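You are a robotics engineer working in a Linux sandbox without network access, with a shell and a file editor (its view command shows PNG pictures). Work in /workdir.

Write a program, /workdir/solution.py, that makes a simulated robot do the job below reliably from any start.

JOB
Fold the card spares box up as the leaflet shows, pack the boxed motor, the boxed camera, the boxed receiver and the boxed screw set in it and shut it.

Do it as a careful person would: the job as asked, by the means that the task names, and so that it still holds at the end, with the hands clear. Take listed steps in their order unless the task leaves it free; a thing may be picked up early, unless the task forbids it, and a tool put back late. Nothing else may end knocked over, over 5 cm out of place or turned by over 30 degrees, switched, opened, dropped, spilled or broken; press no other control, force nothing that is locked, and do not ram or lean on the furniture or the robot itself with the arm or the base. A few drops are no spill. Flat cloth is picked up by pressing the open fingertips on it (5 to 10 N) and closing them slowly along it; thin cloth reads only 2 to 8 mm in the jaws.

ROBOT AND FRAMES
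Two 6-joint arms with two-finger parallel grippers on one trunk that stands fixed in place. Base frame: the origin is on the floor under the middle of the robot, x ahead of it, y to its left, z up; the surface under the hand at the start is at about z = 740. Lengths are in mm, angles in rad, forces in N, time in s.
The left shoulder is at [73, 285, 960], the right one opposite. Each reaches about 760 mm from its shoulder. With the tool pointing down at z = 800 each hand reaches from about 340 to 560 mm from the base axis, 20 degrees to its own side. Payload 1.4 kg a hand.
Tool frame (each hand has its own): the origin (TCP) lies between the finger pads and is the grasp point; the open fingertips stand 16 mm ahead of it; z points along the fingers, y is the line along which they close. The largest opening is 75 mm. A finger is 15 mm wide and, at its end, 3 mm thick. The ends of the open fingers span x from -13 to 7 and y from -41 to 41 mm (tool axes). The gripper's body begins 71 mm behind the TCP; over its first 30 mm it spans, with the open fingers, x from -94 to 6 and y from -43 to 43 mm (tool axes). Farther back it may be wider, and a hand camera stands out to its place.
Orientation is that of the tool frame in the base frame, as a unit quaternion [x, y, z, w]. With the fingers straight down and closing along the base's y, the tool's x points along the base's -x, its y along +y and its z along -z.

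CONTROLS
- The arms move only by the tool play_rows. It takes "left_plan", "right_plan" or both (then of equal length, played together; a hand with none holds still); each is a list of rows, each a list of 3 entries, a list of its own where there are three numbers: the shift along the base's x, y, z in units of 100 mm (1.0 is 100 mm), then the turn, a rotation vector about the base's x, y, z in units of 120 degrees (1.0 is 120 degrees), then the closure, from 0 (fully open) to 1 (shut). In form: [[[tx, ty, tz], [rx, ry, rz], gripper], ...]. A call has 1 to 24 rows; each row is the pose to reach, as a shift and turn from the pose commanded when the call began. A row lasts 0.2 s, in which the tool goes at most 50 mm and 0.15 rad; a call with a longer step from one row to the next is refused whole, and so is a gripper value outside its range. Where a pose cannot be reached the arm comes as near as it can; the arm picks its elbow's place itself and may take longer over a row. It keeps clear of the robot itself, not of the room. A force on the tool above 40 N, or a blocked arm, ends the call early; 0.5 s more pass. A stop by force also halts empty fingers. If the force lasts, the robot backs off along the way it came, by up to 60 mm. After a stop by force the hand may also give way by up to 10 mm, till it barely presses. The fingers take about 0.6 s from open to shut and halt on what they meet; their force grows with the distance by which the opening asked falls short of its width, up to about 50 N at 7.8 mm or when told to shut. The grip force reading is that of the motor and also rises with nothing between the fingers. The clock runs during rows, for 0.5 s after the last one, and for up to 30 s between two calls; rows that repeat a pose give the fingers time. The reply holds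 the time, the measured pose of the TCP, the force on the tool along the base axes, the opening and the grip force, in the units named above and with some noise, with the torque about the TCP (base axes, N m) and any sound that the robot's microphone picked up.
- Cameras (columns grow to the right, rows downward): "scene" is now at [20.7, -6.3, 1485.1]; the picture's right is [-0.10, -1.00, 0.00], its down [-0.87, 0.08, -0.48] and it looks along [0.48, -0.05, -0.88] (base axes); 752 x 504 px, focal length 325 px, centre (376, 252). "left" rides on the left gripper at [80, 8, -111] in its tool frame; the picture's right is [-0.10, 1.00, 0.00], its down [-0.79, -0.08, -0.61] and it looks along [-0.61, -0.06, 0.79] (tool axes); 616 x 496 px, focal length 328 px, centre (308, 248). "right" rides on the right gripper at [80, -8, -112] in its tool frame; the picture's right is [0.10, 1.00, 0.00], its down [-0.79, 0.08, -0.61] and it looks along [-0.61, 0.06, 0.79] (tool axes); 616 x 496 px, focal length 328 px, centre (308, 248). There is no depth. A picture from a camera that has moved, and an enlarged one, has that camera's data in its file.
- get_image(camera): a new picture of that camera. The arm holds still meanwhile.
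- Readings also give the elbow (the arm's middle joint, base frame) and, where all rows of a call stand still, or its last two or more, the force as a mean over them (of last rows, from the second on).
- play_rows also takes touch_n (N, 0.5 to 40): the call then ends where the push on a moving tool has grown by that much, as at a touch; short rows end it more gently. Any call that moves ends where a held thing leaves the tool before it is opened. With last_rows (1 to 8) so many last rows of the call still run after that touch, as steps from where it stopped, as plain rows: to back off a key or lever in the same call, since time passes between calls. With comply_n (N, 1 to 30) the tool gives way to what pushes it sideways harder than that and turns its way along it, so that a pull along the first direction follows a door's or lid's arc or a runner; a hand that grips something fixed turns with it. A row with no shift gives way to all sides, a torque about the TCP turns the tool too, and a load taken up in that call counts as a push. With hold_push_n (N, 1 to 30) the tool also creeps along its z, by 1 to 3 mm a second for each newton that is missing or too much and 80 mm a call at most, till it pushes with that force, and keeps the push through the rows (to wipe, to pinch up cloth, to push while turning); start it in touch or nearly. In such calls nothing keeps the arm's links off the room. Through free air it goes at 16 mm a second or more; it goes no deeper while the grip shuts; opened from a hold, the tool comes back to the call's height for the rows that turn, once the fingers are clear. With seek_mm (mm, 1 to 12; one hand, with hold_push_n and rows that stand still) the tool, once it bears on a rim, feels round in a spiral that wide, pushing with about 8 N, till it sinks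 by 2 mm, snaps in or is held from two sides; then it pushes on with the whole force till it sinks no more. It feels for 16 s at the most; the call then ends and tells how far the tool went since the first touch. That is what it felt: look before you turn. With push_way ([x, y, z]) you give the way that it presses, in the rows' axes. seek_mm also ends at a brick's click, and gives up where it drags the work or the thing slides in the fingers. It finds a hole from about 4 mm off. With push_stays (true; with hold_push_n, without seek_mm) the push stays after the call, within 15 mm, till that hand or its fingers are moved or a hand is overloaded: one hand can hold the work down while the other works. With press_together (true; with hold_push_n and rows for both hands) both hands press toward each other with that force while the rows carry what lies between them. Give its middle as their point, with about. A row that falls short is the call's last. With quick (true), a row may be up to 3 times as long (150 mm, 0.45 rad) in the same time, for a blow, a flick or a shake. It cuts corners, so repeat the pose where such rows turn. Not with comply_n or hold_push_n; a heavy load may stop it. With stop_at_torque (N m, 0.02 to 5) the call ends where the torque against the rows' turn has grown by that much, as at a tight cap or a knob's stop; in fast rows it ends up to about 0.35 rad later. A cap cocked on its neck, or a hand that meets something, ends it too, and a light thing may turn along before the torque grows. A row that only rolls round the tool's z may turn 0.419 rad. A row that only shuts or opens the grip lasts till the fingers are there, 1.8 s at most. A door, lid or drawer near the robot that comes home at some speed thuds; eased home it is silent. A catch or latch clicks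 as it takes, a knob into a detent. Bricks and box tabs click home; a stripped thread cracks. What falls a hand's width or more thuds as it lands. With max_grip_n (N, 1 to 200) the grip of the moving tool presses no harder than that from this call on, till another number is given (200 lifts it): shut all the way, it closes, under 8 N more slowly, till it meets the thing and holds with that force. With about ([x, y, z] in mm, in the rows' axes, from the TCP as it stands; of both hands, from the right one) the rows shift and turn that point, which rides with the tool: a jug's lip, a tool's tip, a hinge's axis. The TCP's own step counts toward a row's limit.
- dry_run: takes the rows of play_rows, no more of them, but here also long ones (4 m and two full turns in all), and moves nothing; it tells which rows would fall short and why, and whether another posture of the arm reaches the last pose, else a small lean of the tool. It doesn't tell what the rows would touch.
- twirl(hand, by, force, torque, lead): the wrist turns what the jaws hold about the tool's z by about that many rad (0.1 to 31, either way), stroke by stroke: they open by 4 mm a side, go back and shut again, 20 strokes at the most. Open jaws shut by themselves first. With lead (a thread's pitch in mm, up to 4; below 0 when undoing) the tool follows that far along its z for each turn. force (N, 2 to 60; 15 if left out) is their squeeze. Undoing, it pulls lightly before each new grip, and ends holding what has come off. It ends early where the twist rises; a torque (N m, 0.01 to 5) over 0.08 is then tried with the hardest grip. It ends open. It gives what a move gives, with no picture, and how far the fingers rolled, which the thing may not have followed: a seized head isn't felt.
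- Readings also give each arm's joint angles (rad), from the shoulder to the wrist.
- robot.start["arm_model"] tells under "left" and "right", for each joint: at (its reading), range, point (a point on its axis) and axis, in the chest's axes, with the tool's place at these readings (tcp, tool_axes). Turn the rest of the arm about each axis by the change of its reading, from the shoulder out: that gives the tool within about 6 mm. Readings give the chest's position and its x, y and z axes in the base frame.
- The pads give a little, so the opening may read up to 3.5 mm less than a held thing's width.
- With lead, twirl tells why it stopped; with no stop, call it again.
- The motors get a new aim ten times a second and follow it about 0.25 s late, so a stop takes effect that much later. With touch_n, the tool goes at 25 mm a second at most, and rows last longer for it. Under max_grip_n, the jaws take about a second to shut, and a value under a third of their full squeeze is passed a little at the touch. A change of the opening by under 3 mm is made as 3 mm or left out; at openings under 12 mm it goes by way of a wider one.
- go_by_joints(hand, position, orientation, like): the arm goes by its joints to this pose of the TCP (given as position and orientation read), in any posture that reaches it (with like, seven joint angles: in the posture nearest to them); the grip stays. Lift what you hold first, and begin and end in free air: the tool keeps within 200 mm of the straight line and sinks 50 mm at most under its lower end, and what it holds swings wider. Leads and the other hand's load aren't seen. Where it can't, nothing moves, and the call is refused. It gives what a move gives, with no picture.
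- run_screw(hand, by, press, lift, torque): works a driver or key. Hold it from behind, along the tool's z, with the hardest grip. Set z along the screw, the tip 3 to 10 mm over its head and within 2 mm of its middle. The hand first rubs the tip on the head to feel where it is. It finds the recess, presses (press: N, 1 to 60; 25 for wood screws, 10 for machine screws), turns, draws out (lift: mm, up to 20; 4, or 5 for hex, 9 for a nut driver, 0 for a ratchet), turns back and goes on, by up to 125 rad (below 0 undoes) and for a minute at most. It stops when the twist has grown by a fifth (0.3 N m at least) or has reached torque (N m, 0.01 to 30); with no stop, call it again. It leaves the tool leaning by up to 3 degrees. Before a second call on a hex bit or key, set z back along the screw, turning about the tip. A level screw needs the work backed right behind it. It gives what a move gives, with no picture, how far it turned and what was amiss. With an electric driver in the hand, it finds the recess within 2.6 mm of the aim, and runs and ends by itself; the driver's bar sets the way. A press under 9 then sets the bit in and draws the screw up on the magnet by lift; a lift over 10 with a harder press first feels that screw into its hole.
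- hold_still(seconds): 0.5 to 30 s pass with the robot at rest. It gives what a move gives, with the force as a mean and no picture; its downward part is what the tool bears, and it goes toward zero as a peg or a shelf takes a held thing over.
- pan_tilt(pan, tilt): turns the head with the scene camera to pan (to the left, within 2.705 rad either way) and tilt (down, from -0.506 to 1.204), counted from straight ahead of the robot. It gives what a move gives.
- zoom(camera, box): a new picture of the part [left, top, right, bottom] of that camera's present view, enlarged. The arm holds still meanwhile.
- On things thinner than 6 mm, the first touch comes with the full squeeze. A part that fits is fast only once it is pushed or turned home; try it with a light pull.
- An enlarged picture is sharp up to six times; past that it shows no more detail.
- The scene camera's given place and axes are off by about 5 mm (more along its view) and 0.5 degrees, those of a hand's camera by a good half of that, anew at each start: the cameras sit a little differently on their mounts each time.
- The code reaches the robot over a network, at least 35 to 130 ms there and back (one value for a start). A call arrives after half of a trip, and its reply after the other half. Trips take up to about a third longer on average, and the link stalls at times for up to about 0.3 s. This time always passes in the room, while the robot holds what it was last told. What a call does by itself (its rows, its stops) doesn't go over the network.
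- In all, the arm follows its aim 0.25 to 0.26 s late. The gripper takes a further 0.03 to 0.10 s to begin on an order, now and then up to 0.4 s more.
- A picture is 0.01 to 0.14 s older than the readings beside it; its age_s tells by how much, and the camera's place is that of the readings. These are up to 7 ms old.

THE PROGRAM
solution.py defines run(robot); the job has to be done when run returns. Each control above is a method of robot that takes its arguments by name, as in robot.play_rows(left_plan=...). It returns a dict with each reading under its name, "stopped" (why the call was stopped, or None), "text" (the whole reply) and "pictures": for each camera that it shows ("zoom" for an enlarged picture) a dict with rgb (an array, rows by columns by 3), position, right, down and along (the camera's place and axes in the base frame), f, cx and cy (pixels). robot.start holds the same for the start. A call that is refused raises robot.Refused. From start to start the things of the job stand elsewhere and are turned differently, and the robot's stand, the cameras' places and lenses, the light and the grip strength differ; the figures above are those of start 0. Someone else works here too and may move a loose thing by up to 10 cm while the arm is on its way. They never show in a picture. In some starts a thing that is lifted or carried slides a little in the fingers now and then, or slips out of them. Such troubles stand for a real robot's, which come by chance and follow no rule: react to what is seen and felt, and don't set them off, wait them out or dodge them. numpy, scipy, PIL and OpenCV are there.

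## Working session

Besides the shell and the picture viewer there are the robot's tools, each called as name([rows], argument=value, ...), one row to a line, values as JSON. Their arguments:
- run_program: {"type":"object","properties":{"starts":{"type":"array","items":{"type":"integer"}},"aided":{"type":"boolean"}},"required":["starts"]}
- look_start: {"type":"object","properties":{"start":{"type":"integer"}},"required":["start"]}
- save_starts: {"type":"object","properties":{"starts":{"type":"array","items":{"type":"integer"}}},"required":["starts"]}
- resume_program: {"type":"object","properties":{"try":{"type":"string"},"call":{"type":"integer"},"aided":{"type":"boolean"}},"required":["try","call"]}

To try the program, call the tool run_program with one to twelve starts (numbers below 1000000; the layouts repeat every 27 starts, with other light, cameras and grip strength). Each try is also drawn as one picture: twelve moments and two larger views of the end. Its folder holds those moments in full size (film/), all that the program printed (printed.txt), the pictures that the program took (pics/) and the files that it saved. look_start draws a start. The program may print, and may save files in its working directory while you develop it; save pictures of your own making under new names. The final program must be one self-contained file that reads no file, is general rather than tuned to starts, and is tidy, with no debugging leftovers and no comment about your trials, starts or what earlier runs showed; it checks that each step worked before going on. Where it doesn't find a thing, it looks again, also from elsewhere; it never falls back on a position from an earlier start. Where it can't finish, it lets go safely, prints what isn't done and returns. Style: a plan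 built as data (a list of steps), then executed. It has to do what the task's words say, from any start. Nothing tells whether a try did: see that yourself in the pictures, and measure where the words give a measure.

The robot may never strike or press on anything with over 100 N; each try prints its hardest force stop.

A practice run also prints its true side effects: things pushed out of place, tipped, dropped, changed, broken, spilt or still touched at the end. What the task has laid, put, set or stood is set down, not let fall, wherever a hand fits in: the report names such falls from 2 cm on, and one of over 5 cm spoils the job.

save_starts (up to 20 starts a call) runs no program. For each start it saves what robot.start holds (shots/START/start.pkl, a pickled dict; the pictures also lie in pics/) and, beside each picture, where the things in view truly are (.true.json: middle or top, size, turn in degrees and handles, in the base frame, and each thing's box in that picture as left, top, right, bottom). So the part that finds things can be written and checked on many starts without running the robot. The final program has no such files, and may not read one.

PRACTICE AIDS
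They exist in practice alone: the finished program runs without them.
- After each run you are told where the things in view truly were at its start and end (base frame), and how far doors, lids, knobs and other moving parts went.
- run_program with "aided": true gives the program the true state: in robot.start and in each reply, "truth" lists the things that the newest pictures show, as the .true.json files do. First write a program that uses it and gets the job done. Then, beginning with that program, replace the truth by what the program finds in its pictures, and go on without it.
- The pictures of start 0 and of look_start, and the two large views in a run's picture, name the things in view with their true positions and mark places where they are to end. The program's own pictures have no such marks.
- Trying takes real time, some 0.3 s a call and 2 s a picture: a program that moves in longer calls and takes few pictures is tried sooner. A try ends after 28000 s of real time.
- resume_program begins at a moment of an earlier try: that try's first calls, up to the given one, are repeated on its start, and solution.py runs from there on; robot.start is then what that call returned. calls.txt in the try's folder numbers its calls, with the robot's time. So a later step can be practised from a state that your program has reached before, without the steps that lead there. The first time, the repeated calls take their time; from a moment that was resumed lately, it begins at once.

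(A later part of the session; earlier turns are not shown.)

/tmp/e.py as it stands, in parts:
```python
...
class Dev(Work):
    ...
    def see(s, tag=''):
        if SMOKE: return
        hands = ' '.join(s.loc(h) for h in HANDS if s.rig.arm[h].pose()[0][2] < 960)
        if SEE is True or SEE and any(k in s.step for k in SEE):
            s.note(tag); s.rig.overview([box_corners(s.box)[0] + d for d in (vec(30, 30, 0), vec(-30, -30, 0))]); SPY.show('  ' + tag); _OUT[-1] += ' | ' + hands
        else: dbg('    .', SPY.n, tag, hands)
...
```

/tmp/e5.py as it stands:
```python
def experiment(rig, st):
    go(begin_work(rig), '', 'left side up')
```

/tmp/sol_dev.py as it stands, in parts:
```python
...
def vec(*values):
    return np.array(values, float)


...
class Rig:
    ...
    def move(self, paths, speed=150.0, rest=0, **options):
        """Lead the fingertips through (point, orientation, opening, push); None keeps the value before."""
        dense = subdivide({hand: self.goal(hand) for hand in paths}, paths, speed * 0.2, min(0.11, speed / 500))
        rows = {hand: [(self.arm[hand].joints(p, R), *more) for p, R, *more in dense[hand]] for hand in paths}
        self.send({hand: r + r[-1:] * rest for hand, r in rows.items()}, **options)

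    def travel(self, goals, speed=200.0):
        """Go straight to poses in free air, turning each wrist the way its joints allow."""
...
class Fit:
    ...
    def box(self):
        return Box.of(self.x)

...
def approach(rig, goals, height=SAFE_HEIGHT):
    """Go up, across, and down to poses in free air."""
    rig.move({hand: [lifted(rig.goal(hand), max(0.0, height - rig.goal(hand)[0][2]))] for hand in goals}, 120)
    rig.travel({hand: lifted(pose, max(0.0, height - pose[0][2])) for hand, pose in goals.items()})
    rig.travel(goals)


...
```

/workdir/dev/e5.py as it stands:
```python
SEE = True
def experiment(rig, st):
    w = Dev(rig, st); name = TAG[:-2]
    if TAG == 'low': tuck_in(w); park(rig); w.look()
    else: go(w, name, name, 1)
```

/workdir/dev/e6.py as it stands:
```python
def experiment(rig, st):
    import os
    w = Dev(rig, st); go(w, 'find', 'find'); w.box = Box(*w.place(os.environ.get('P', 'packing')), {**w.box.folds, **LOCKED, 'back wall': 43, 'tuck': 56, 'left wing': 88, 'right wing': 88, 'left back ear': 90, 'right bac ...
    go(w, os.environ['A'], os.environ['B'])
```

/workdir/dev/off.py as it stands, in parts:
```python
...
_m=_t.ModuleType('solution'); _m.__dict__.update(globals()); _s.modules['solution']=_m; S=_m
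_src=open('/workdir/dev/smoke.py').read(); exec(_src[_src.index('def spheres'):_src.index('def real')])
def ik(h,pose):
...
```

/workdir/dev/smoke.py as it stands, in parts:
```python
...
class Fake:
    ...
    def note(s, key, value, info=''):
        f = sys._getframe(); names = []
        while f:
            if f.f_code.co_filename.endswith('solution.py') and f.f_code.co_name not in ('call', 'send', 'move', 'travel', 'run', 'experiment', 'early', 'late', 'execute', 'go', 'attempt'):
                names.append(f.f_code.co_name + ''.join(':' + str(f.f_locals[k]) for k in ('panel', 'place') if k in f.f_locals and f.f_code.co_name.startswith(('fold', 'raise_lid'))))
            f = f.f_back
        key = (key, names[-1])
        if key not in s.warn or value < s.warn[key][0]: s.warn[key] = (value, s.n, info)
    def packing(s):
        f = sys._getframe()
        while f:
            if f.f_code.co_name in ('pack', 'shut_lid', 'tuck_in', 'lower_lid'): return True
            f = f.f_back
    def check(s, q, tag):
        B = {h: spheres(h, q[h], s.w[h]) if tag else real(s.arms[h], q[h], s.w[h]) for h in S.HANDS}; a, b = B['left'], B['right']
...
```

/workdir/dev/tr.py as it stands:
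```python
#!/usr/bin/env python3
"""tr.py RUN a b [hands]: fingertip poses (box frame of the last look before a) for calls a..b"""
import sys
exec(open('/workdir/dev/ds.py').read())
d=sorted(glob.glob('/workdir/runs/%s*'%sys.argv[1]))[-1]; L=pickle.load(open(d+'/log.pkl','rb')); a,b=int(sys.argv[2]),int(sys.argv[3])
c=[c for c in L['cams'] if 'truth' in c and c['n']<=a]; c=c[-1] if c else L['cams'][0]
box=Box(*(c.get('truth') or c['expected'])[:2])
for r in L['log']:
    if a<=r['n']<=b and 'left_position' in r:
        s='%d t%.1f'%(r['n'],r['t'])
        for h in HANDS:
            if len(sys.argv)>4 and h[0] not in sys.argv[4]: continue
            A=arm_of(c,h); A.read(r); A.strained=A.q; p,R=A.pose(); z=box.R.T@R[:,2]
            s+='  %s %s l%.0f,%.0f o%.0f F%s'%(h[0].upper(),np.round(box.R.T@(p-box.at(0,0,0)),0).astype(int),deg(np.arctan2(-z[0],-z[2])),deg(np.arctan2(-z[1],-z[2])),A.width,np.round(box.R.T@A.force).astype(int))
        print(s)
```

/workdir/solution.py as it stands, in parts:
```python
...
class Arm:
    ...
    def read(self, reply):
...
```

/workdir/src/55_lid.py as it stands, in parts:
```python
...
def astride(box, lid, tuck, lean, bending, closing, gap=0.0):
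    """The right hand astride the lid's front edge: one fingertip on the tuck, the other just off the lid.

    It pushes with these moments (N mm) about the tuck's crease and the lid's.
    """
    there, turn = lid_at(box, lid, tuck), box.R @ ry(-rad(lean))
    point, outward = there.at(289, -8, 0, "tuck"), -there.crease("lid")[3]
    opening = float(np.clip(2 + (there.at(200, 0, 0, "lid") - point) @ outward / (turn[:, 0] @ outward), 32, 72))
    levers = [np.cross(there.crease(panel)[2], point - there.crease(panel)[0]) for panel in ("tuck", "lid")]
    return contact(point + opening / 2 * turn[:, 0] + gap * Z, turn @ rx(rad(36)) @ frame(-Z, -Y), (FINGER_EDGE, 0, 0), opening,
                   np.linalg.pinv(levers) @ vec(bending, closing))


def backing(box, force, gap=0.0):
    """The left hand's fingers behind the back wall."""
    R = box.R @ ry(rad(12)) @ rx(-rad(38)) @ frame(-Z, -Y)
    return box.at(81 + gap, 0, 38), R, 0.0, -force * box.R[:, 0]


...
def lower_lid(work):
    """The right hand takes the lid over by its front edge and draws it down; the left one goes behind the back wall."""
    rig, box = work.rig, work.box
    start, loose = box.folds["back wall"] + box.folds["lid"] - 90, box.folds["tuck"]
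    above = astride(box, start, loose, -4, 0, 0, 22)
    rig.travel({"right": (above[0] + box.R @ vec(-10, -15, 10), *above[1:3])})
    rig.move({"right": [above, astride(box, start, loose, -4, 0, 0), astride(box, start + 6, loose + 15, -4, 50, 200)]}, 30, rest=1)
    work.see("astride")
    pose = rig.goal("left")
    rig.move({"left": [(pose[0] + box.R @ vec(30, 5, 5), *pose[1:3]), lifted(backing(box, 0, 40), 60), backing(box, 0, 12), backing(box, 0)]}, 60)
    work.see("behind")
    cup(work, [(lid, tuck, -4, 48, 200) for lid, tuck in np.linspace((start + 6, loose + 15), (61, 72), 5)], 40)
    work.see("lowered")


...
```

```bash
cd /workdir && export OMP_NUM_THREADS=1 OPENBLAS_NUM_THREADS=1 && time (A=shut B=shut LAY="0 2 3 5 7 8 9 11 14 20 21 23" dev/go dev/e6.py); cat dev/oo; cat dev/m.py; ls keep keep/062 | head -40
```

```text
plate right aim shut_lid 14:-9 5:-1 3:-0 23:2 21:2 11:4 (7) cam
hands aim shut_lid 21:-15 9:-14 8:-11 11:-11 2:-11 0:-11 (12) cam/finger
limit right j2 shut_lid 21:-12 8:-10 (2) [355. 158. 969.]
tub left shut_lid 21:18 (1) body
smoke done 31 calls 335 rows
#!/bin/bash
# oo RUN [from-pattern] : compact out.txt
cd /workdir; d=runs/$1; [ -d $d ] || d=$(ls -d runs/$1* | tail -1)
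sed -n "/${2:-.}/,\$p" $d/out.txt | grep -v "^    [.] ${ALL:+XX}" | sed 's/^MARK/M/; s/| box/|/; s/ call [0-9]*$//; s/approached as far as the arm can: //' | python3 -c "
import sys,re
last={}
for l in sys.stdin:
    l=l.rstrip()
    def f(m):
        k,v=m.group(1),float(m.group(2)); o=last.get(k)
        if o is not None and abs(o-v)<2.5: return ''
        last[k]=v; return m.group(0)
    print(re.sub(r' +',' ',re.sub(r'\b([A-Za-z]+)=(-?[\d.]+)(?![\d(]) ?',f,l))[:${3:-200}])"
#!/usr/bin/env python3
"""montage: m.py RUN cols width names..."""
import sys, glob
from PIL import Image, ImageDraw
run=(glob.glob('/workdir/runs/'+sys.argv[1]) or [None])[0] or sorted(glob.glob('/workdir/runs/%s*'%('' if sys.argv[1]=='last' else sys.argv[1])),key=lambda p:int(p.split('/')[-1].split('_')[0]))[-1]
cols=int(sys.argv[2]); w=int(sys.argv[3]); fs=[]
for n in sys.argv[4:] or ['*']:
    if n.startswith('f'): fs+=sorted(glob.glob(run+'/film/%s*.png'%n[1:]))
    elif '-' in n and n[0].isdigit():
        a,b=map(int,n.split('-')); fs+=[f for f in sorted(glob.glob(run+'/pics/*.png')) if a<=int(f.split('/')[-1].split('_')[0])<=b]
    elif n.isdigit(): fs+=sorted(glob.glob(run+'/pics/%03d_*.png'%int(n)))
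    elif n.startswith('/'): fs+=sorted(glob.glob(run+n))
    else: fs+=[f for f in sorted(glob.glob(run+'/pics/*%s*.png'%n)) if '/000_' not in f]
ims=[Image.open(f).convert('RGB') for f in fs]
h=int(w*min(i.height/i.width for i in ims))
W=Image.new('RGB',(w*cols,h*((len(ims)+cols-1)//cols)))
for k,(f,i) in enumerate(zip(fs,ims)):
    s=min(w/i.width,h/i.height); i=i.resize((int(i.width*s),int(i.height*s)),Image.LANCZOS)
    d=ImageDraw.Draw(i); t=f.split('/')[-1][:-4]; d.rectangle([0,0,6*len(t)+4,12],fill='black'); d.text((2,0),t,fill='yellow')
    W.paste(i,((k%cols)*w,(k//cols)*h))
W.save('/workdir/pics/m.png'); print(run,len(ims),W.size)
keep:
044_start1
048_start1
054
055
056
057
058
060
062
50_fold_052.py
src_048
src_056
src_061
x059_start27

keep/062:
062_start1
062_start11
062_start12
062_start3
062_start34
062_start4
062_start5
062_start9
real	0m6.752s
user	0m10.977s
sys	0m0.480s
```

```bash
cd /workdir && ls runs | tail -20; dev/oo 063 2>/dev/null | tail -40
```

```text
057_start48
057_start50
058_start14
058_start27
058_start29
058_start35
058_start36
058_start7
059_start27
060_start36
061_start27
062_start1
062_start11
062_start12
062_start3
062_start34
062_start4
062_start5
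062_start9
063_start5
M shut the lid 0
422 HELD 375,170,10 m0.81 err -0,0,0.3 p-0/0 F=90 top=80 in=100 B=43 lid=0 tk=56 L=90 lfe=90 lbe=92 lw=87 R=90 rfe=90 rbe=93 rw=87
429 120 | 376,166,741 -80 0 llw=88 lid=28 lf=56 rlw=88 | L [ 25 51 151] l0,40 o0.0 F[ 5 3 -1] R [-74 -60 39] l1,-56 o8.7 F[-2 0 5]
432 HELD 373,169,11 m0.72 err -1,-1,0.3 p-0/0 B=90 
M leant
435 thumb | 374,165,741 -78 0 lid=34 lf=73 | L [ 27 50 150] l2,40 o0.0 F[ 3 1 -1] R [-26 -20 165] l-18,-39 o0.0 F[2 1 3]
437 left off | 374,165,741 -78 0 | L [ 27 62 189] l2,41 o0.0 F[ 0 0 -3] R [-26 -20 166] l-18,-39 o0.0 F[2 1 3]
439 alone | 374,165,741 -78 0 lid=64 | L [ 25 62 190] l2,41 o0.0 F[ 0 0 -1] R [-80 -22 89] l-11,-38 o0.0 F[ 0 -1 2]
443 hover | 374,165,741 -78 0 | L [41 -1 78] l21,32 o74.7 F[-4 1 0] R [-80 -21 88] l-11,-38 o0.0 F[-1 0 3]
445 backed | 374,165,741 -78 0 lid=70 lf=59 | L [32 -2 69] l23,32 o74.4 F[ 1 0 12] R [-68 -23 95] l-14,-38 o0.0 F[-2 0 -2]
447 held | 374,165,741 -78 0 lf=56 | L [32 -2 69] l23,32 o74.4 F[ 1 0 12] R [-87 -20 101] l-11,-38 o0.0 F[ 3 3 -1]
M low
449 before | 374,165,741 -78 0 | L [32 -2 68] l23,32 o74.4 F[ 0 1 12] R [-101 10 67] l5,-39 o0.0 F[-4 -3 1]
451 sweep | 374,165,741 -78 0 | L [31 -2 69] l23,32 o74.4 F[ 3 1 11] R [-93 8 65] l6,-38 o0.0 F[-5 -3 0]
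453 sweep | 374,165,741 -78 0 lf=78 | L [30 -3 69] l23,33 o74.4 F[ 3 2 15] R [-81 7 62] l3,-38 o0.0 F[0 3 0]
455 sweep | 374,165,741 -79 0 lf=88 | L [30 -4 69] l23,33 o74.7 F[ 4 2 11] R [-76 7 56] l-1,-38 o0.0 F[ 0 3 -1]
457 sweep | 374,165,741 -78 0 lid=67 lf=96 | L [31 -4 69] l23,33 o74.7 F[ 5 1 13] R [-70 7 60] l-6,-38 o0.0 F[-1 4 -1]
459 sweep | 374,165,741 -78 0 lf=104 | L [31 -5 69] l23,33 o74.7 F[ 6 0 14] R [-63 6 58] l-14,-38 o0.0 F[-3 4 -2]
461 in | 374,164,741 -78 0 lid=82 | L [24 -3 56] l9,32 o74.7 F[ 5 0 16] R [-66 2 49] l-20,-38 o0.0 F[0 3 0]
463 off | 373,164,741 -78 0 B=86 lbe=89 lid=86 lf=90 rbe=89 | L [30 -2 56] l8,31 o74.4 F[-2 1 12] R [-90 -12 81] l-19,-39 o0.0 F[ 1 3 -1]
465 home | 374,164,741 -78 0 lid=95 lf=84 | L [28 -3 50] l2,30 o74.4 F[ 0 2 17] R [-91 -13 80] l-19,-39 o0.0 F[ 1 4 -1]
469 LOOK 373,167,12 m0.84 err 1,-0,0.0 tk=84(90!) lbe=89(97!) rbe=95 
LEFT []
M end
```

```bash
cd /workdir && export OMP_NUM_THREADS=1 OPENBLAS_NUM_THREADS=1 && python3 - <<'E'
import re
s=open('dev/smoke.py').read()
s=s.replace("""        key = (key, names[-1])
""","""        key = (key, names[-1])
        if os.environ.get('V'):
            f = sys._getframe(); lines = []
            while f:
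                if f.f_code.co_filename.endswith('solution.py') and f.f_code.co_name not in ('call', 'send', 'move', 'travel', 'run', 'experiment', 'execute', 'go', 'attempt'): lines.append('%s:%d' % (f.f_code.co_name, f.f_lineno - f.f_code.co_firstlineno))
                f = f.f_back
            key = (key[0], '<'.join(lines[:3]))
""")
open('dev/smoke.py','w').write(s)
E
V=1 A=shut B=shut LAY="0 2 3 5 7 8 9 11 14 20 21 23" dev/go dev/e6.py
```

```text
plate right aim approach:3<take_box:3<bring_box:7 14:-9 5:-1 3:-0 23:2 21:2 11:4 (7) cam
hands aim cup:3<tuck_in:3<shut_lid:6 21:-15 9:-14 2:-11 8:-10 14:-9 0:-7 (12) cam/finger
hands aim cup:3<tuck_in:5<shut_lid:6 8:-11 11:-11 0:-11 14:-10 3:-9 5:-9 (12) cam/finger
hands aim cup:3<tuck_in:7<shut_lid:6 8:-9 2:-5 14:-3 5:1 3:2 21:11 (8) cam/finger
hands aim tuck_in:15<shut_lid:6 2:3 8:10 14:14 (3) cam/motor
hands aim tuck_in:17<shut_lid:6 2:-0 8:5 14:9 (3) cam/motor
plate right aim approach:4<take_box:3<bring_box:7 14:0 5:4 3:4 (3) body
plate right aim take_box:4<bring_box:7<lean_lid:2 14:1 5:5 3:6 (3) wrist
plate right aim take_box:5<bring_box:7<lean_lid:2 14:1 5:5 3:6 (3) wrist
limit right j2 lower_lid:5<shut_lid:4 21:-12 8:-10 (2) [355. 158. 969.]
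limit right j2 lower_lid:6<shut_lid:4 21:-12 8:-10 (2) [355. 161. 966.]
hands aim lower_lid:6<shut_lid:4 9:0 14:11 21:12 8:14 20:15 (5) cam/finger
hands aim lower_lid:5<shut_lid:4 9:16 (1) cam/finger
tub left approach:4<lean_lid:13<shut_lid:1 21:18 (1) body
smoke done 31 calls 335 rows
```

```bash
cd /workdir && export OMP_NUM_THREADS=1 OPENBLAS_NUM_THREADS=1 && sed -i 's/turn @ rx(rad(36))/turn @ rx(rad(46))/; s/R = box.R @ ry(rad(12)) @ rx(-rad(38)) @ frame(-Z, -Y)/R = box.R @ ry(rad(15)) @ rx(-rad(45)) @ frame(-Z, -Y)/' src/55_lid.py && V=1 A=shut B=shut LAY="0 1 2 3 4 5 6 7 8 9 10 11 12 13 14 15 16 17 18 19 20 21 22 23 24 25 26" dev/go dev/e6.py
```

```text
plate right aim approach:3<take_box:3<bring_box:7 14:-9 5:-1 19:-1 13:-1 3:-0 22:-0 (20) cam
plate right aim approach:4<take_box:3<bring_box:7 14:0 5:4 19:4 13:4 3:4 22:4 (15) body
plate right aim take_box:4<bring_box:7<lean_lid:2 14:1 5:5 19:5 13:5 3:6 22:6 (6) wrist
plate right aim take_box:5<bring_box:7<lean_lid:2 14:1 5:5 19:5 13:5 3:6 22:6 (6) wrist
hands aim cup:3<tuck_in:5<shut_lid:6 9:7 14:7 8:12 (3) cam/finger
hands aim cup:3<tuck_in:7<shut_lid:6 8:14 (1) cam/finger
hands aim cup:3<tuck_in:3<shut_lid:6 9:3 14:11 (2) cam/finger
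tub left approach:4<lean_lid:13<shut_lid:1 21:18 22:19 (2) body
smoke done 31 calls 340 rows
```

```bash
cd /workdir && export OMP_NUM_THREADS=1 OPENBLAS_NUM_THREADS=1 && sed -i 's/R = box.R @ ry(rad(15)) @ rx(-rad(45)) @ frame(-Z, -Y)/R = box.R @ rz(-rad(14)) @ ry(rad(10)) @ rx(-rad(44)) @ frame(-Z, -Y)/' src/55_lid.py && V=1 A=shut B=shut LAY="0 1 2 3 4 5 6 7 8 9 10 11 12 13 14 15 16 17 18 19 20 21 22 23 24 25 26" dev/go dev/e6.py && LAY=5 dev/go dev/e5.py 062_start5 'shut the lid 0'
```

```text
plate right aim approach:3<take_box:3<bring_box:7 14:-9 5:-1 19:-1 13:-1 3:-0 22:-0 (20) cam
hands aim cup:3<tuck_in:3<shut_lid:6 9:-3 14:5 0:8 11:8 8:9 2:9 (13) cam/finger
hands aim cup:3<tuck_in:5<shut_lid:6 14:1 9:6 8:7 0:8 11:8 17:10 (23) cam/finger
limit left j3 lower_lid:9<shut_lid:4 20:-15 1:-6 9:2 (3) [501.  81. 849.]
limit left j3 let_up:2<tuck_in:21<shut_lid:6 20:-7 1:-1 (2) [492. 106. 859.]
plate right aim approach:4<take_box:3<bring_box:7 14:0 5:4 19:4 13:4 3:4 22:4 (15) body
plate right aim take_box:4<bring_box:7<lean_lid:2 14:1 5:5 19:5 13:5 3:6 22:6 (6) wrist
plate right aim take_box:5<bring_box:7<lean_lid:2 14:1 5:5 19:5 13:5 3:6 22:6 (6) wrist
hands aim cup:3<tuck_in:7<shut_lid:6 8:8 (1) cam/finger
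limit left j3 park:1 20:-3 (1) [483. 118. 867.]
tub left approach:4<lean_lid:13<shut_lid:1 21:18 22:19 (2) body
smoke done 31 calls 340 rows
plate right aim shut_lid 5:6 (1) cam
hands aim shut_lid 5:7 (1) cam/finger
smoke done 443 calls 325 rowsresume 062_start5 415
```

```bash
cd /workdir && export OMP_NUM_THREADS=1 OPENBLAS_NUM_THREADS=1 && sed -i 's/R = box.R @ rz(-rad(14)) @ ry(rad(10)) @ rx(-rad(44)) @ frame(-Z, -Y)/R = box.R @ rz(-rad(13)) @ ry(rad(4)) @ rx(-rad(47)) @ frame(-Z, -Y)/; s/lifted(backing(box, 0, 40), 60), backing(box, 0, 12)/lifted(backing(box, 0, 18), 50), backing(box, 0, 10)/; s/turn @ rx(rad(46))/turn @ rx(rad(50))/' src/55_lid.py && V=1 A=shut B=shut LAY="0 1 2 3 4 5 6 7 8 9 10 11 12 13 14 15 16 17 18 19 20 21 22 23 24 25 26" dev/go dev/e6.py && LAY=5 dev/go dev/e5.py 062_start5 'shut the lid 0'
```

```text
plate right aim approach:3<take_box:3<bring_box:7 14:-9 5:-1 19:-1 13:-1 3:-0 22:-0 (20) cam
plate right aim approach:4<take_box:3<bring_box:7 14:0 5:4 19:4 13:4 3:4 22:4 (15) body
plate right aim take_box:4<bring_box:7<lean_lid:2 14:1 5:5 19:5 13:5 3:6 22:6 (6) wrist
plate right aim take_box:5<bring_box:7<lean_lid:2 14:1 5:5 19:5 13:5 3:6 22:6 (6) wrist
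hands aim cup:3<tuck_in:3<shut_lid:6 9:8 (1) cam/finger
hands aim cup:3<tuck_in:5<shut_lid:6 9:5 (1) cam/finger
tub left approach:4<lean_lid:13<shut_lid:1 21:18 22:19 (2) body
smoke done 31 calls 338 rows
plate right aim shut_lid 5:6 (1) cam
smoke done 443 calls 322 rowsresume 062_start5 415
```

resume_program(try="062_start5", call=415, aided=true)

```text
start 5: the program ran to its end; ended at 1162 s after 43 calls; force stops 0; side effects: none; picture: runs/064_start5/film.png
truly, at the start (base frame, mm): card spares box middle [397.0, 174.0, 741.0], turned -80.0 degrees; boxed motor middle [279.0, -50.0, 759.0], turned -92.0 degrees; card spares box inside top [398.0, 174.0, 743.0], turned -80.0 degrees; boxed camera middle [281.0, -139.0, 758.0], turned -85.0 degrees; boxed receiver middle [371.0, -49.0, 754.0], turned -92.0 degrees; boxed screw set middle [373.0, -139.0, 755.0], turned -85.0 degrees; order tray middle [326.0, -94.0, 745.0], turned -89.0 degrees; card spares box front wall middle [299.0, 157.0, 741.0], turned to -0.0 degrees (shut 90.0, open 0.0); card spares box wall top middle [273.0, 153.0, 741.0], turned to -0.0 degrees (shut 90.0, open 0.0); card spares box right front ear middle [316.0, 40.0, 741.0], turned to -0.0 degrees (shut 90.0, open 0.0); card spares box inner wall middle [248.0, 149.0, 741.0], turned to 0.0 degrees (shut 90.0, open 0.0); card spares box right side middle [416.0, 56.0, 741.0], turned to 0.0 degrees (shut 90.0, open 0.0); card spares box left front ear middle [276.0, 274.0, 741.0], turned to -0.0 degrees (shut 90.0, open 0.0); card spares box left side middle [377.0, 291.0, 741.0], turned to 0.0 degrees (shut 90.0, open 0.0); card spares box back wall middle [494.0, 190.0, 741.0], turned to -0.0 degrees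 (shut 90.0, open 0.0); card spares box right back ear middle [514.0, 73.0, 741.0], turned to 0.0 degrees (shut 90.0, open 0.0)
truly, at the end (base frame, mm): card spares box middle [280.0, 149.0, 741.0], turned -71.0 degrees; boxed motor middle [250.0, 179.0, 758.0], turned -72.0 degrees; card spares box inside top [281.0, 150.0, 743.0], turned -71.0 degrees; boxed camera middle [272.0, 107.0, 757.0], turned -69.0 degrees; boxed receiver middle [302.0, 200.0, 753.0], turned -71.0 degrees; boxed screw set middle [325.0, 126.0, 754.0], turned -71.0 degrees; card spares box left lid wing middle [318.0, 260.0, 846.0], turned to 88.2 degrees (shut 90.0, open 0.0); card spares box lid flap middle [336.0, 168.0, 927.0], turned to 43.9 degrees (shut 90.0, open 0.0); card spares box lid middle [364.0, 178.0, 847.0], turned to 51.0 degrees (shut 90.0, open 0.0); card spares box left back ear middle [326.0, 240.0, 764.0], turned to 89.2 degrees (shut 90.0, open 0.0); card spares box left side middle [248.0, 240.0, 764.0], turned to 90.0 degrees (shut 90.0, open 0.0); card spares box back wall middle [365.0, 179.0, 759.0], turned to 51.2 degrees (shut 90.0, open 0.0); card spares box right lid wing middle [378.0, 85.0, 846.0], turned to 87.9 degrees (shut 90.0, open 0.0); card spares box wall top middle [210.0, 125.0, 787.0], turned to 79.5 degrees (shut 90.0, open 0.0); card spares box inner wall middle [214.0, 126.0, 766.0], turned to 99.5 degrees (shut 90.0, open 0.0); card spares box front wall middle [207.0, 124.0, 764.0], turned to 89.5 degrees (shut 90.0, open 0.0)
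truly, parts that move: card spares box front wall turns from 90 (shut) to 0 (open) degrees: -0 at the start, -0 to 89.7 on the way, 89.5 at the end; card spares box wall top turns from 90 (shut) to 0 (open) degrees: -0 at the start, -0 to 81.2 on the way, 79.5 at the end; card spares box right front ear turns from 90 (shut) to 0 (open) degrees: -0 at the start, -0 to 89.6 on the way, 89.6 at the end; card spares box inner wall turns from 90 (shut) to 0 (open) degrees: 0 at the start, 0 to 100.6 on the way, 99.5 at the end; card spares box right side turns from 90 (shut) to 0 (open) degrees: 0 at the start, 0 to 89.7 on the way, 89.7 at the end; card spares box left front ear turns from 90 (shut) to 0 (open) degrees: -0 at the start, -0 to -0 on the way, -0 at the end; card spares box left side turns from 90 (shut) to 0 (open) degrees: 0 at the start, 0 to 90 on the way, 90 at the end; card spares box back wall turns from 90 (shut) to 0 (open) degrees: -0 at the start, -0 to 90.6 on the way, 51.2 at the end
```

```bash
cd /workdir && ALL=1 dev/oo 064 . 220; python3 dev/m.py 064 4 480 '1-40'
```

```text
M shut the lid 0
422 HELD 374,170,10 m0.81 err -0,0,0.2 p0/0 F=90 top=80 in=101 B=43 lid=1 tk=57 L=90 lfe=90 lbe=93 lw=88 R=90 rfe=90 rbe=93 rw=88
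428 120 | 375,167,742 -80 0 llw=88 lid=28 lf=56 rlw=88 | L [ 25 51 153] l1,40 o0.0 F[5 2 0] R [-74 -61 39] l1,-56 o8.7 F[-2 -1 6]
431 HELD 373,169,11 m0.71 err 1,-0,0.1 p1/0 B=90 lbe=93(99!) 
M leant
434 astride | 350,166,741 -63 0 B=74 lid=34 | L [ 26 50 152] l1,40 o0.0 F[3 1 0] R [ 0 0 189] l0,-53 o31.9 F[3 0 7]
436 behind | 350,166,741 -63 0 lid=37 | L [80 2 33] l18,46 o0.0 F[ 3 2 -2] R [ -3 2 187] l1,-53 o31.9 F[3 1 4]
438 lowered | 353,168,741 -63 0 B=85 lid=74 | L [71 1 31] l20,46 o0.0 F[1 0 1] R [-42 -9 98] l4,-49 o60.1 F[ 0 -1 4]
M low
440 bent | 318,156,741 -66 0 B=81 lbe=90 lid=52 rbe=90 | L [31 -1 34] l31,47 o0.0 F[1 0 2] R [ 42 -25 94] l-14,-49 o70.4 F[-5 -2 2]
442 75 | 318,156,741 -66 0 B=86 lid=59 | L [27 -1 33] l32,47 o0.0 F[1 1 2] R [ 36 -20 84] l-25,-51 o70.4 F[ 5 2 -1]
444 in | 317,156,741 -66 0 lid=62 | L [27 -1 33] l32,47 o0.0 F[-1 0 1] R [ 37 -18 82] l-29,-52 o70.4 F[4 0 0]
446 off | 288,155,741 -67 0 B=90 lid=84 lf=46 | L [70 0 30] l20,46 o0.0 F[ 0 0 -1] R [-35 -16 49] l11,-47 o70.7 F[-2 -1 2]
448 home | 280,153,741 -69 0 | L [71 0 30] l20,46 o0.0 F[ 0 0 -1] R [-31 -3 52] l4,-51 o48.0 F[ 3 1 10]
457 LOOK 359,181,19 m0.37**** err 81,29,0.6 B=51(91!) lid=51(27!) tk=44(58!) lbe=89(99!) lw=88(82!) rw=88(82!)
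LEFT ['shut the lid']
M endTraceback (most recent call last):
  File "/workdir/dev/m.py", line 15, in <module>
    h=int(w*min(i.height/i.width for i in ims))
            ~~~^^^^^^^^^^^^^^^^^^^^^^^^^^^^^^^
ValueError: min() iterable argument is empty
```

View /workdir/pics/m.png

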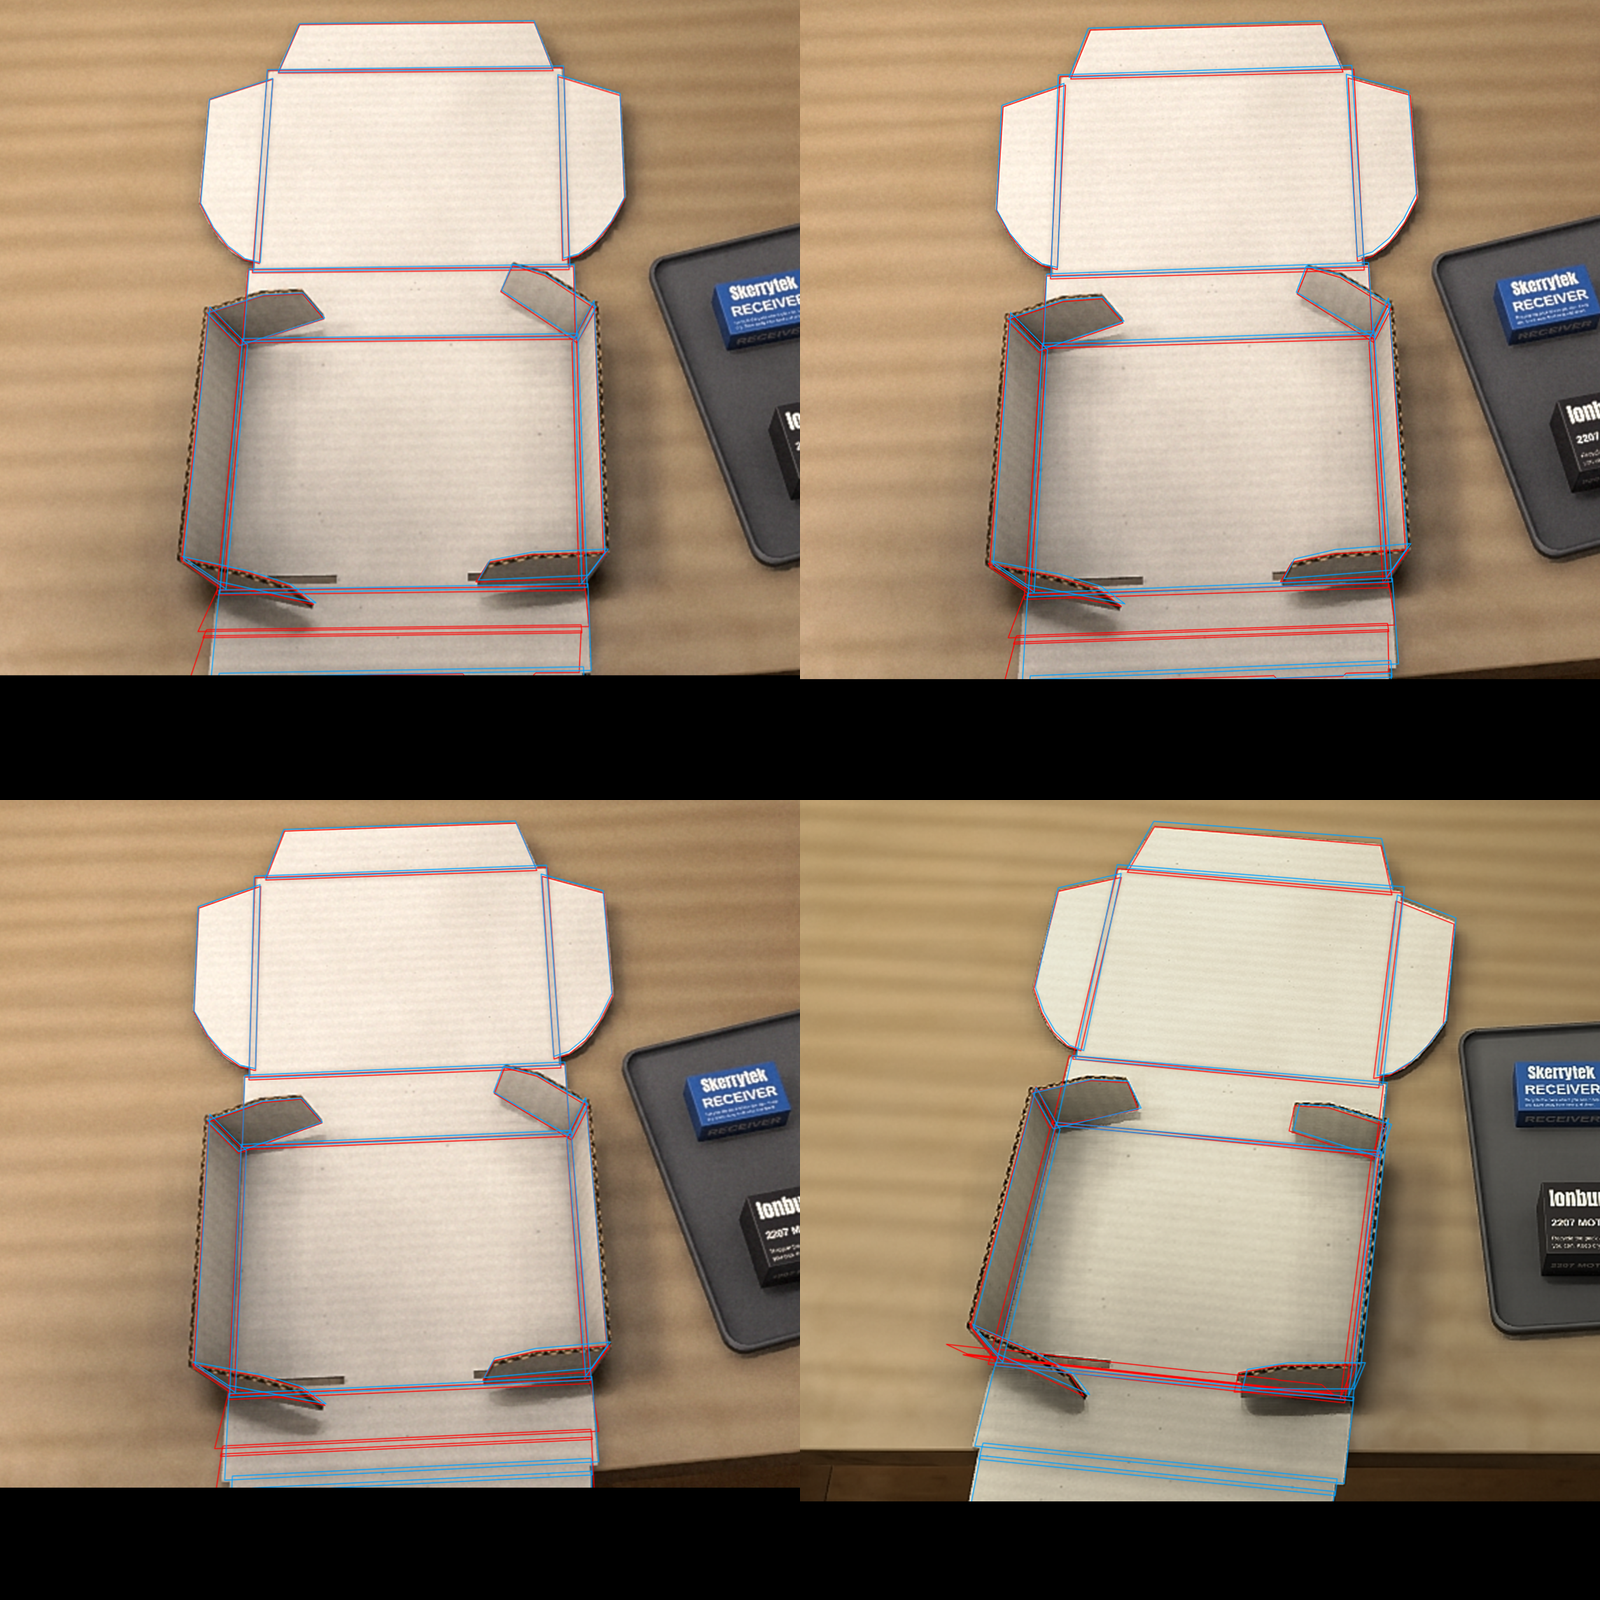

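```bash
cd /workdir && ls runs/064_start5 runs/064_start5/pics | head -50; python3 dev/m.py 064 4 480 zoom
```

```text
runs/064_start5:
calls.txt
film
film.png
log.pkl
out.txt
pics
printed.txt
solution.py

runs/064_start5/pics:
470_zoom.json
470_zoom.png
477_zoom.json
477_zoom.png
483_zoom.json
483_zoom.png
486_zoom.json
486_zoom.png
489_zoom.json
489_zoom.png
491_zoom.json
491_zoom.png
493_zoom.json
493_zoom.png
495_zoom.json
495_zoom.png
497_zoom.json
497_zoom.png
499_zoom.json
499_zoom.png
502_zoom.json
502_zoom.png
504_zoom.json
504_zoom.png
509_zoom.json
509_zoom.png
510_zoom.json
510_zoom.png
511_zoom.json
511_zoom.png
512_zoom.json
512_zoom.png
513_zoom.json
513_zoom.png
514_zoom.json
514_zoom.png
/workdir/runs/064_start5 18 (1920, 1605)
```

View /workdir/pics/m.png

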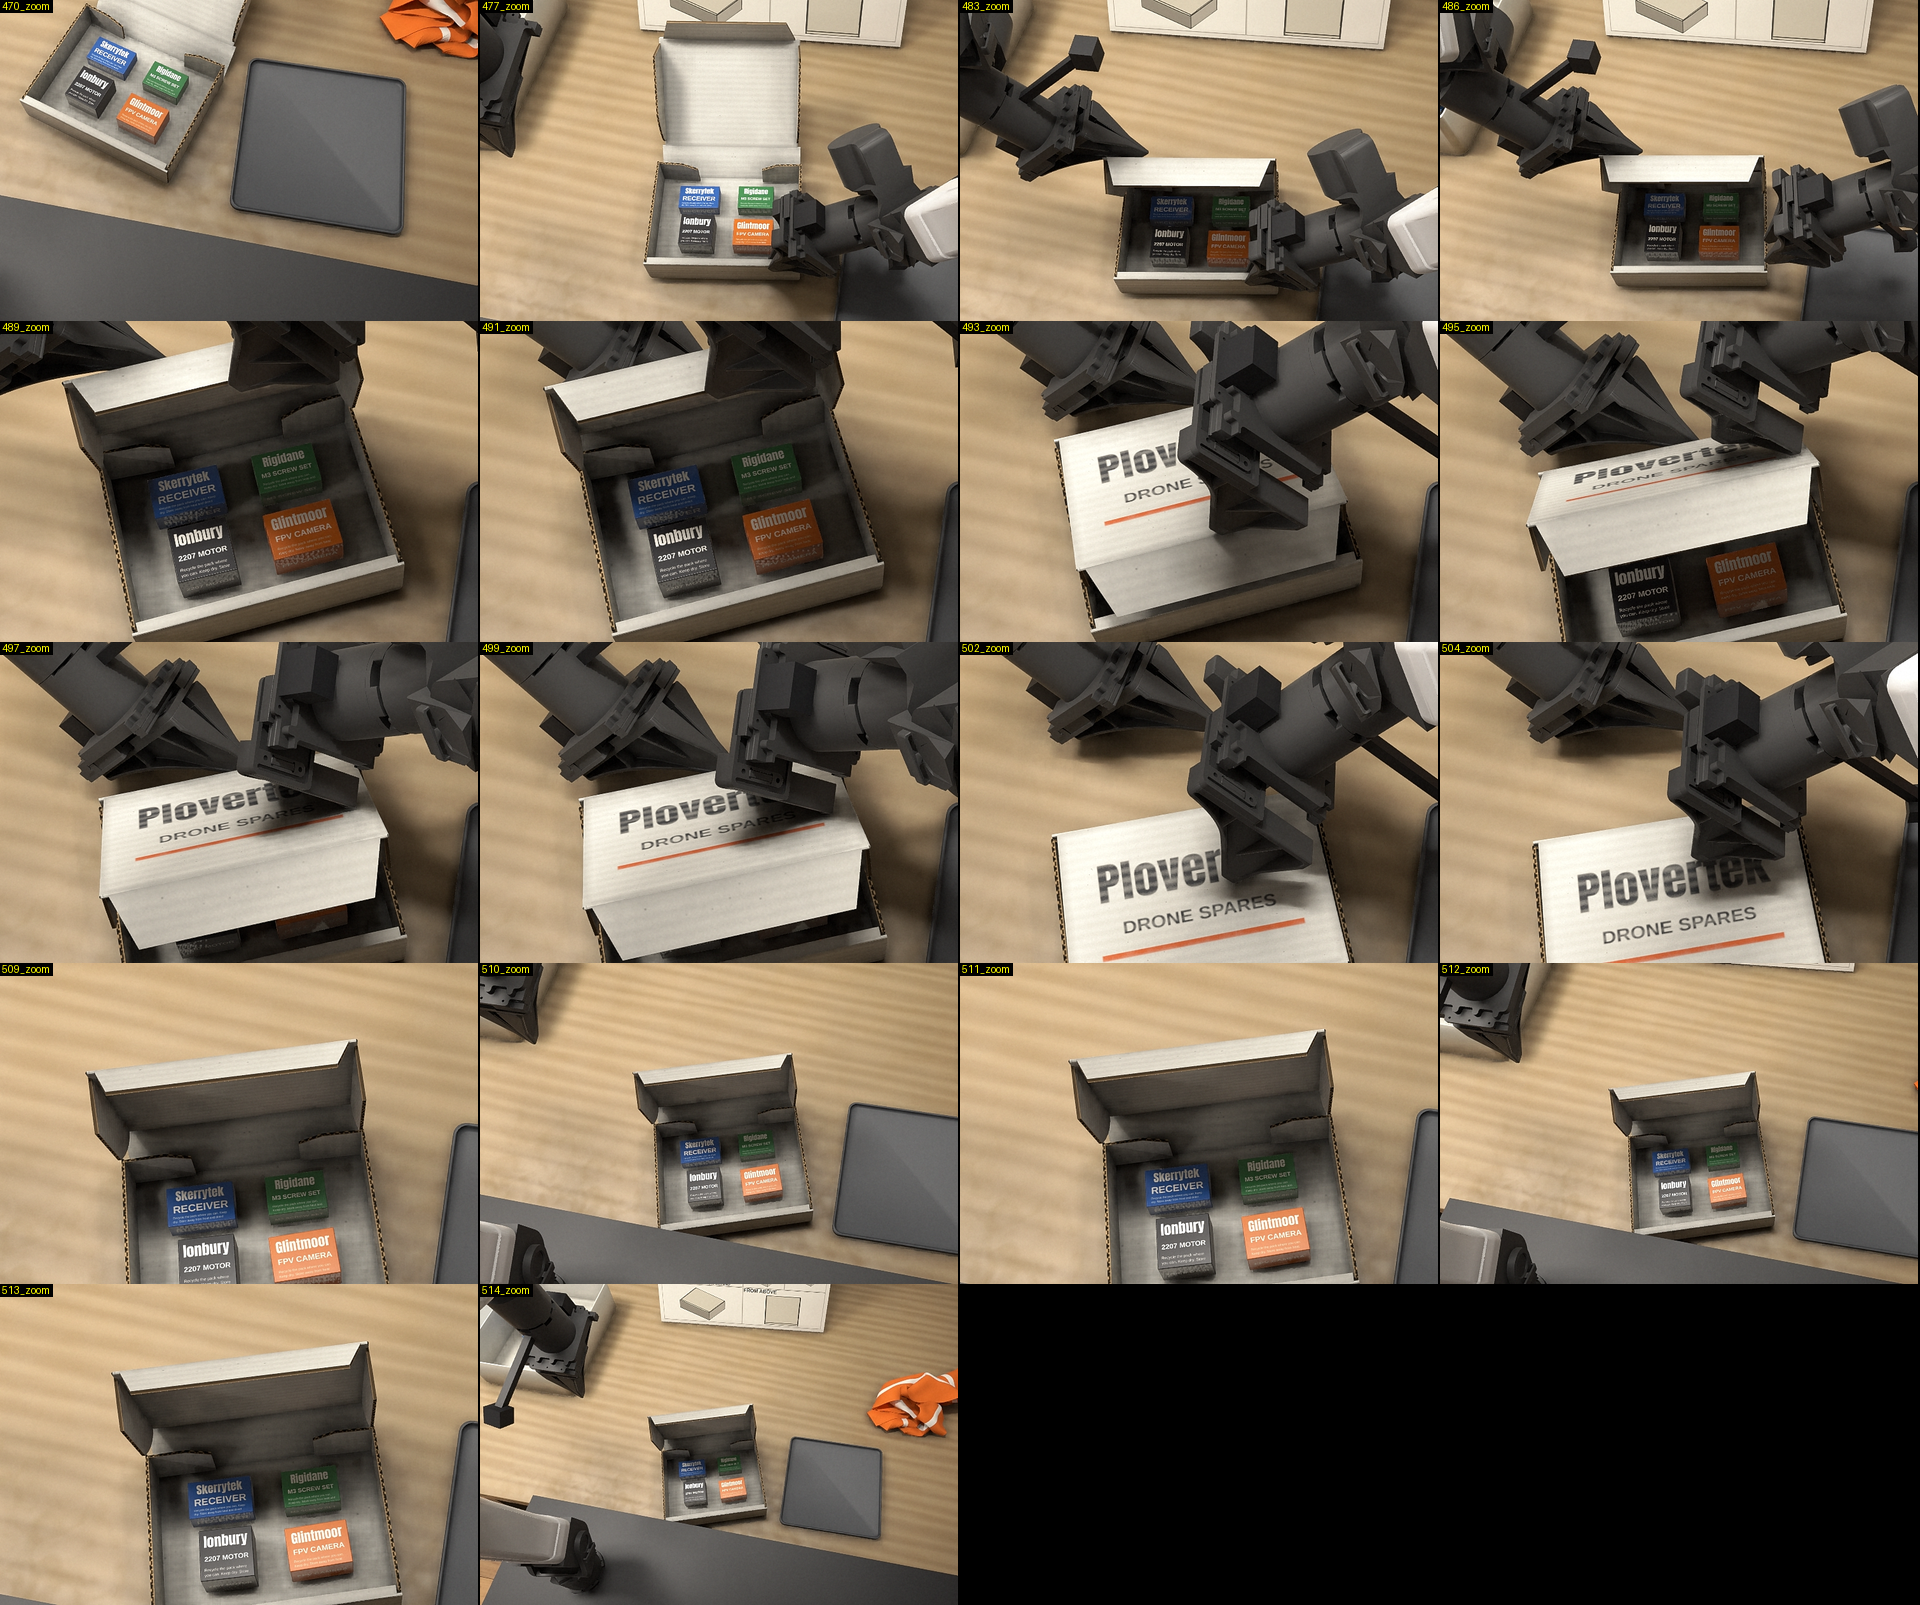

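```bash
cd /workdir && mkdir -p keep/064 && cp -r runs/064_start5 keep/064/ && grep -n "def lower_lid" -A32 keep/src_061/55_lid.py; python3 dev/tr.py 064 430 434 r
```

```text
189:def lower_lid(work):
190-    """The right hand draws the lid down by its tuck, then the left one holds it there."""
191-    rig, box = work.rig, work.box
192-    start, loose = box.folds["back wall"] + box.folds["lid"] - 90, box.folds["tuck"]
193-
194-    def thumb(lid, tuck, closing=0.0, gap=0.0):
195-        """On the tuck's outer face, pushing so as to bend it to this angle and to shut the lid with that moment."""
196-        there = lid_at(box, lid, tuck)
197-        levers = [np.cross(there.crease(panel)[2], there.at(287, 0, 0, "tuck") - there.crease(panel)[0]) for panel in ("tuck", "lid")]
198-        R = box.R @ ry(-rad(np.interp(lid, (30, 68), (20, 12)))) @ rx(rad(38)) @ frame(-Z, -Y)
199-        return contact(there.at(287, -24, -gap, "tuck"), R, leading_spot(R, there.crease("tuck")[3], 0), 0.0,
200-                       np.linalg.pinv(levers) @ vec(3.8 * (tuck - loose), closing))
201-
202-    above = thumb(start, loose, 0, 20)
203-    rig.travel({"right": (above[0] + box.R @ vec(-10, -15, 10), *above[1:3])})
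204-    rig.move({"right": [above, thumb(start, loose), thumb(start + 4, loose + 9, 200)]}, 30, rest=1)
205-    work.see("thumb")
206-    rig.move({"left": [lifted(drawn_back(rig.goal("left"), 25), 15)]}, 60)
207-    rig.move({"right": [thumb(lid, loose + 10, 210) for lid in np.linspace(start + 4, 67, 4)]}, 40)
208-    work.see("alone")
209-    rig.travel({"left": lifted(on_lid(box, 85, 0), 85)})
210-    rig.move({"left": [on_lid(box, 68, 0, 0, 14)]}, 80)
211-    rig.move({"left": [on_lid(box, 68, force) for force in (0, 0, 1, 2.5, 4, 5, 6)],
212-              "right": [thumb(67, loose + 10, closing) for closing in (200, 190, 170, 150, 120, 90, 60)]}, 30, rest=1)
213-    work.see("backed")
214-    rig.move({"right": [thumb(68, loose, 0, 14)]}, 30)
215-    work.box = lid_at(box, 69)
216-    work.see("held")
217-
218-
219-def tuck_in(work):
220-    """Sweep the tuck in with the flat of a finger, and shut the lid past it."""
221-    rig, box = work.rig, work.box
430 t1109.3  R [-76 -97 107] l3,-56 o24 F[-2  1 -2]
432 t1112.2  R [-14 -19 220] l5,-51 o32 F[-5 -3 -1]
433 t1115.4  R [ -2  -1 189] l2,-53 o32 F[3 0 7]
```

```bash
cd /workdir && export OMP_NUM_THREADS=1 OPENBLAS_NUM_THREADS=1 && python3 - <<'E'
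s=open('src/55_lid.py').read()
s=s.replace("""    rig.travel({"right": (above[0] + box.R @ vec(-10, -15, 10), *above[1:3])})
    rig.move({"right": [above, astride(box, start, loose, -4, 0, 0),""","""    approach(rig, {"right": above[:3]}, above[0][2] + 4)
    work.see("above")
    rig.move({"right": [astride(box, start, loose, -4, 0, 0),""")
open('src/55_lid.py','w').write(s)
E
V=1 A=shut B=shut LAY="0 1 2 3 4 5 6 7 8 9 10 11 12 13 14 15 16 17 18 19 20 21 22 23 24 25 26" dev/go dev/e6.py && LAY=5 dev/go dev/e5.py 062_start5 'shut the lid 0'
```

```text
plate right aim approach:3<take_box:3<bring_box:7 14:-9 5:-1 19:-1 13:-1 3:-0 22:-0 (20) cam
plate right aim approach:4<take_box:3<bring_box:7 14:0 5:4 19:4 13:4 3:4 22:4 (15) body
plate right aim take_box:4<bring_box:7<lean_lid:2 14:1 5:5 19:5 13:5 3:6 22:6 (6) wrist
plate right aim take_box:5<bring_box:7<lean_lid:2 14:1 5:5 19:5 13:5 3:6 22:6 (6) wrist
hands aim cup:3<tuck_in:3<shut_lid:6 9:8 (1) cam/finger
hands aim cup:3<tuck_in:5<shut_lid:6 9:5 (1) cam/finger
tub left approach:4<lean_lid:13<shut_lid:1 21:18 22:19 (2) body
smoke done 33 calls 346 rows
plate right aim shut_lid 5:6 (1) cam
smoke done 445 calls 330 rowsresume 062_start5 415
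```

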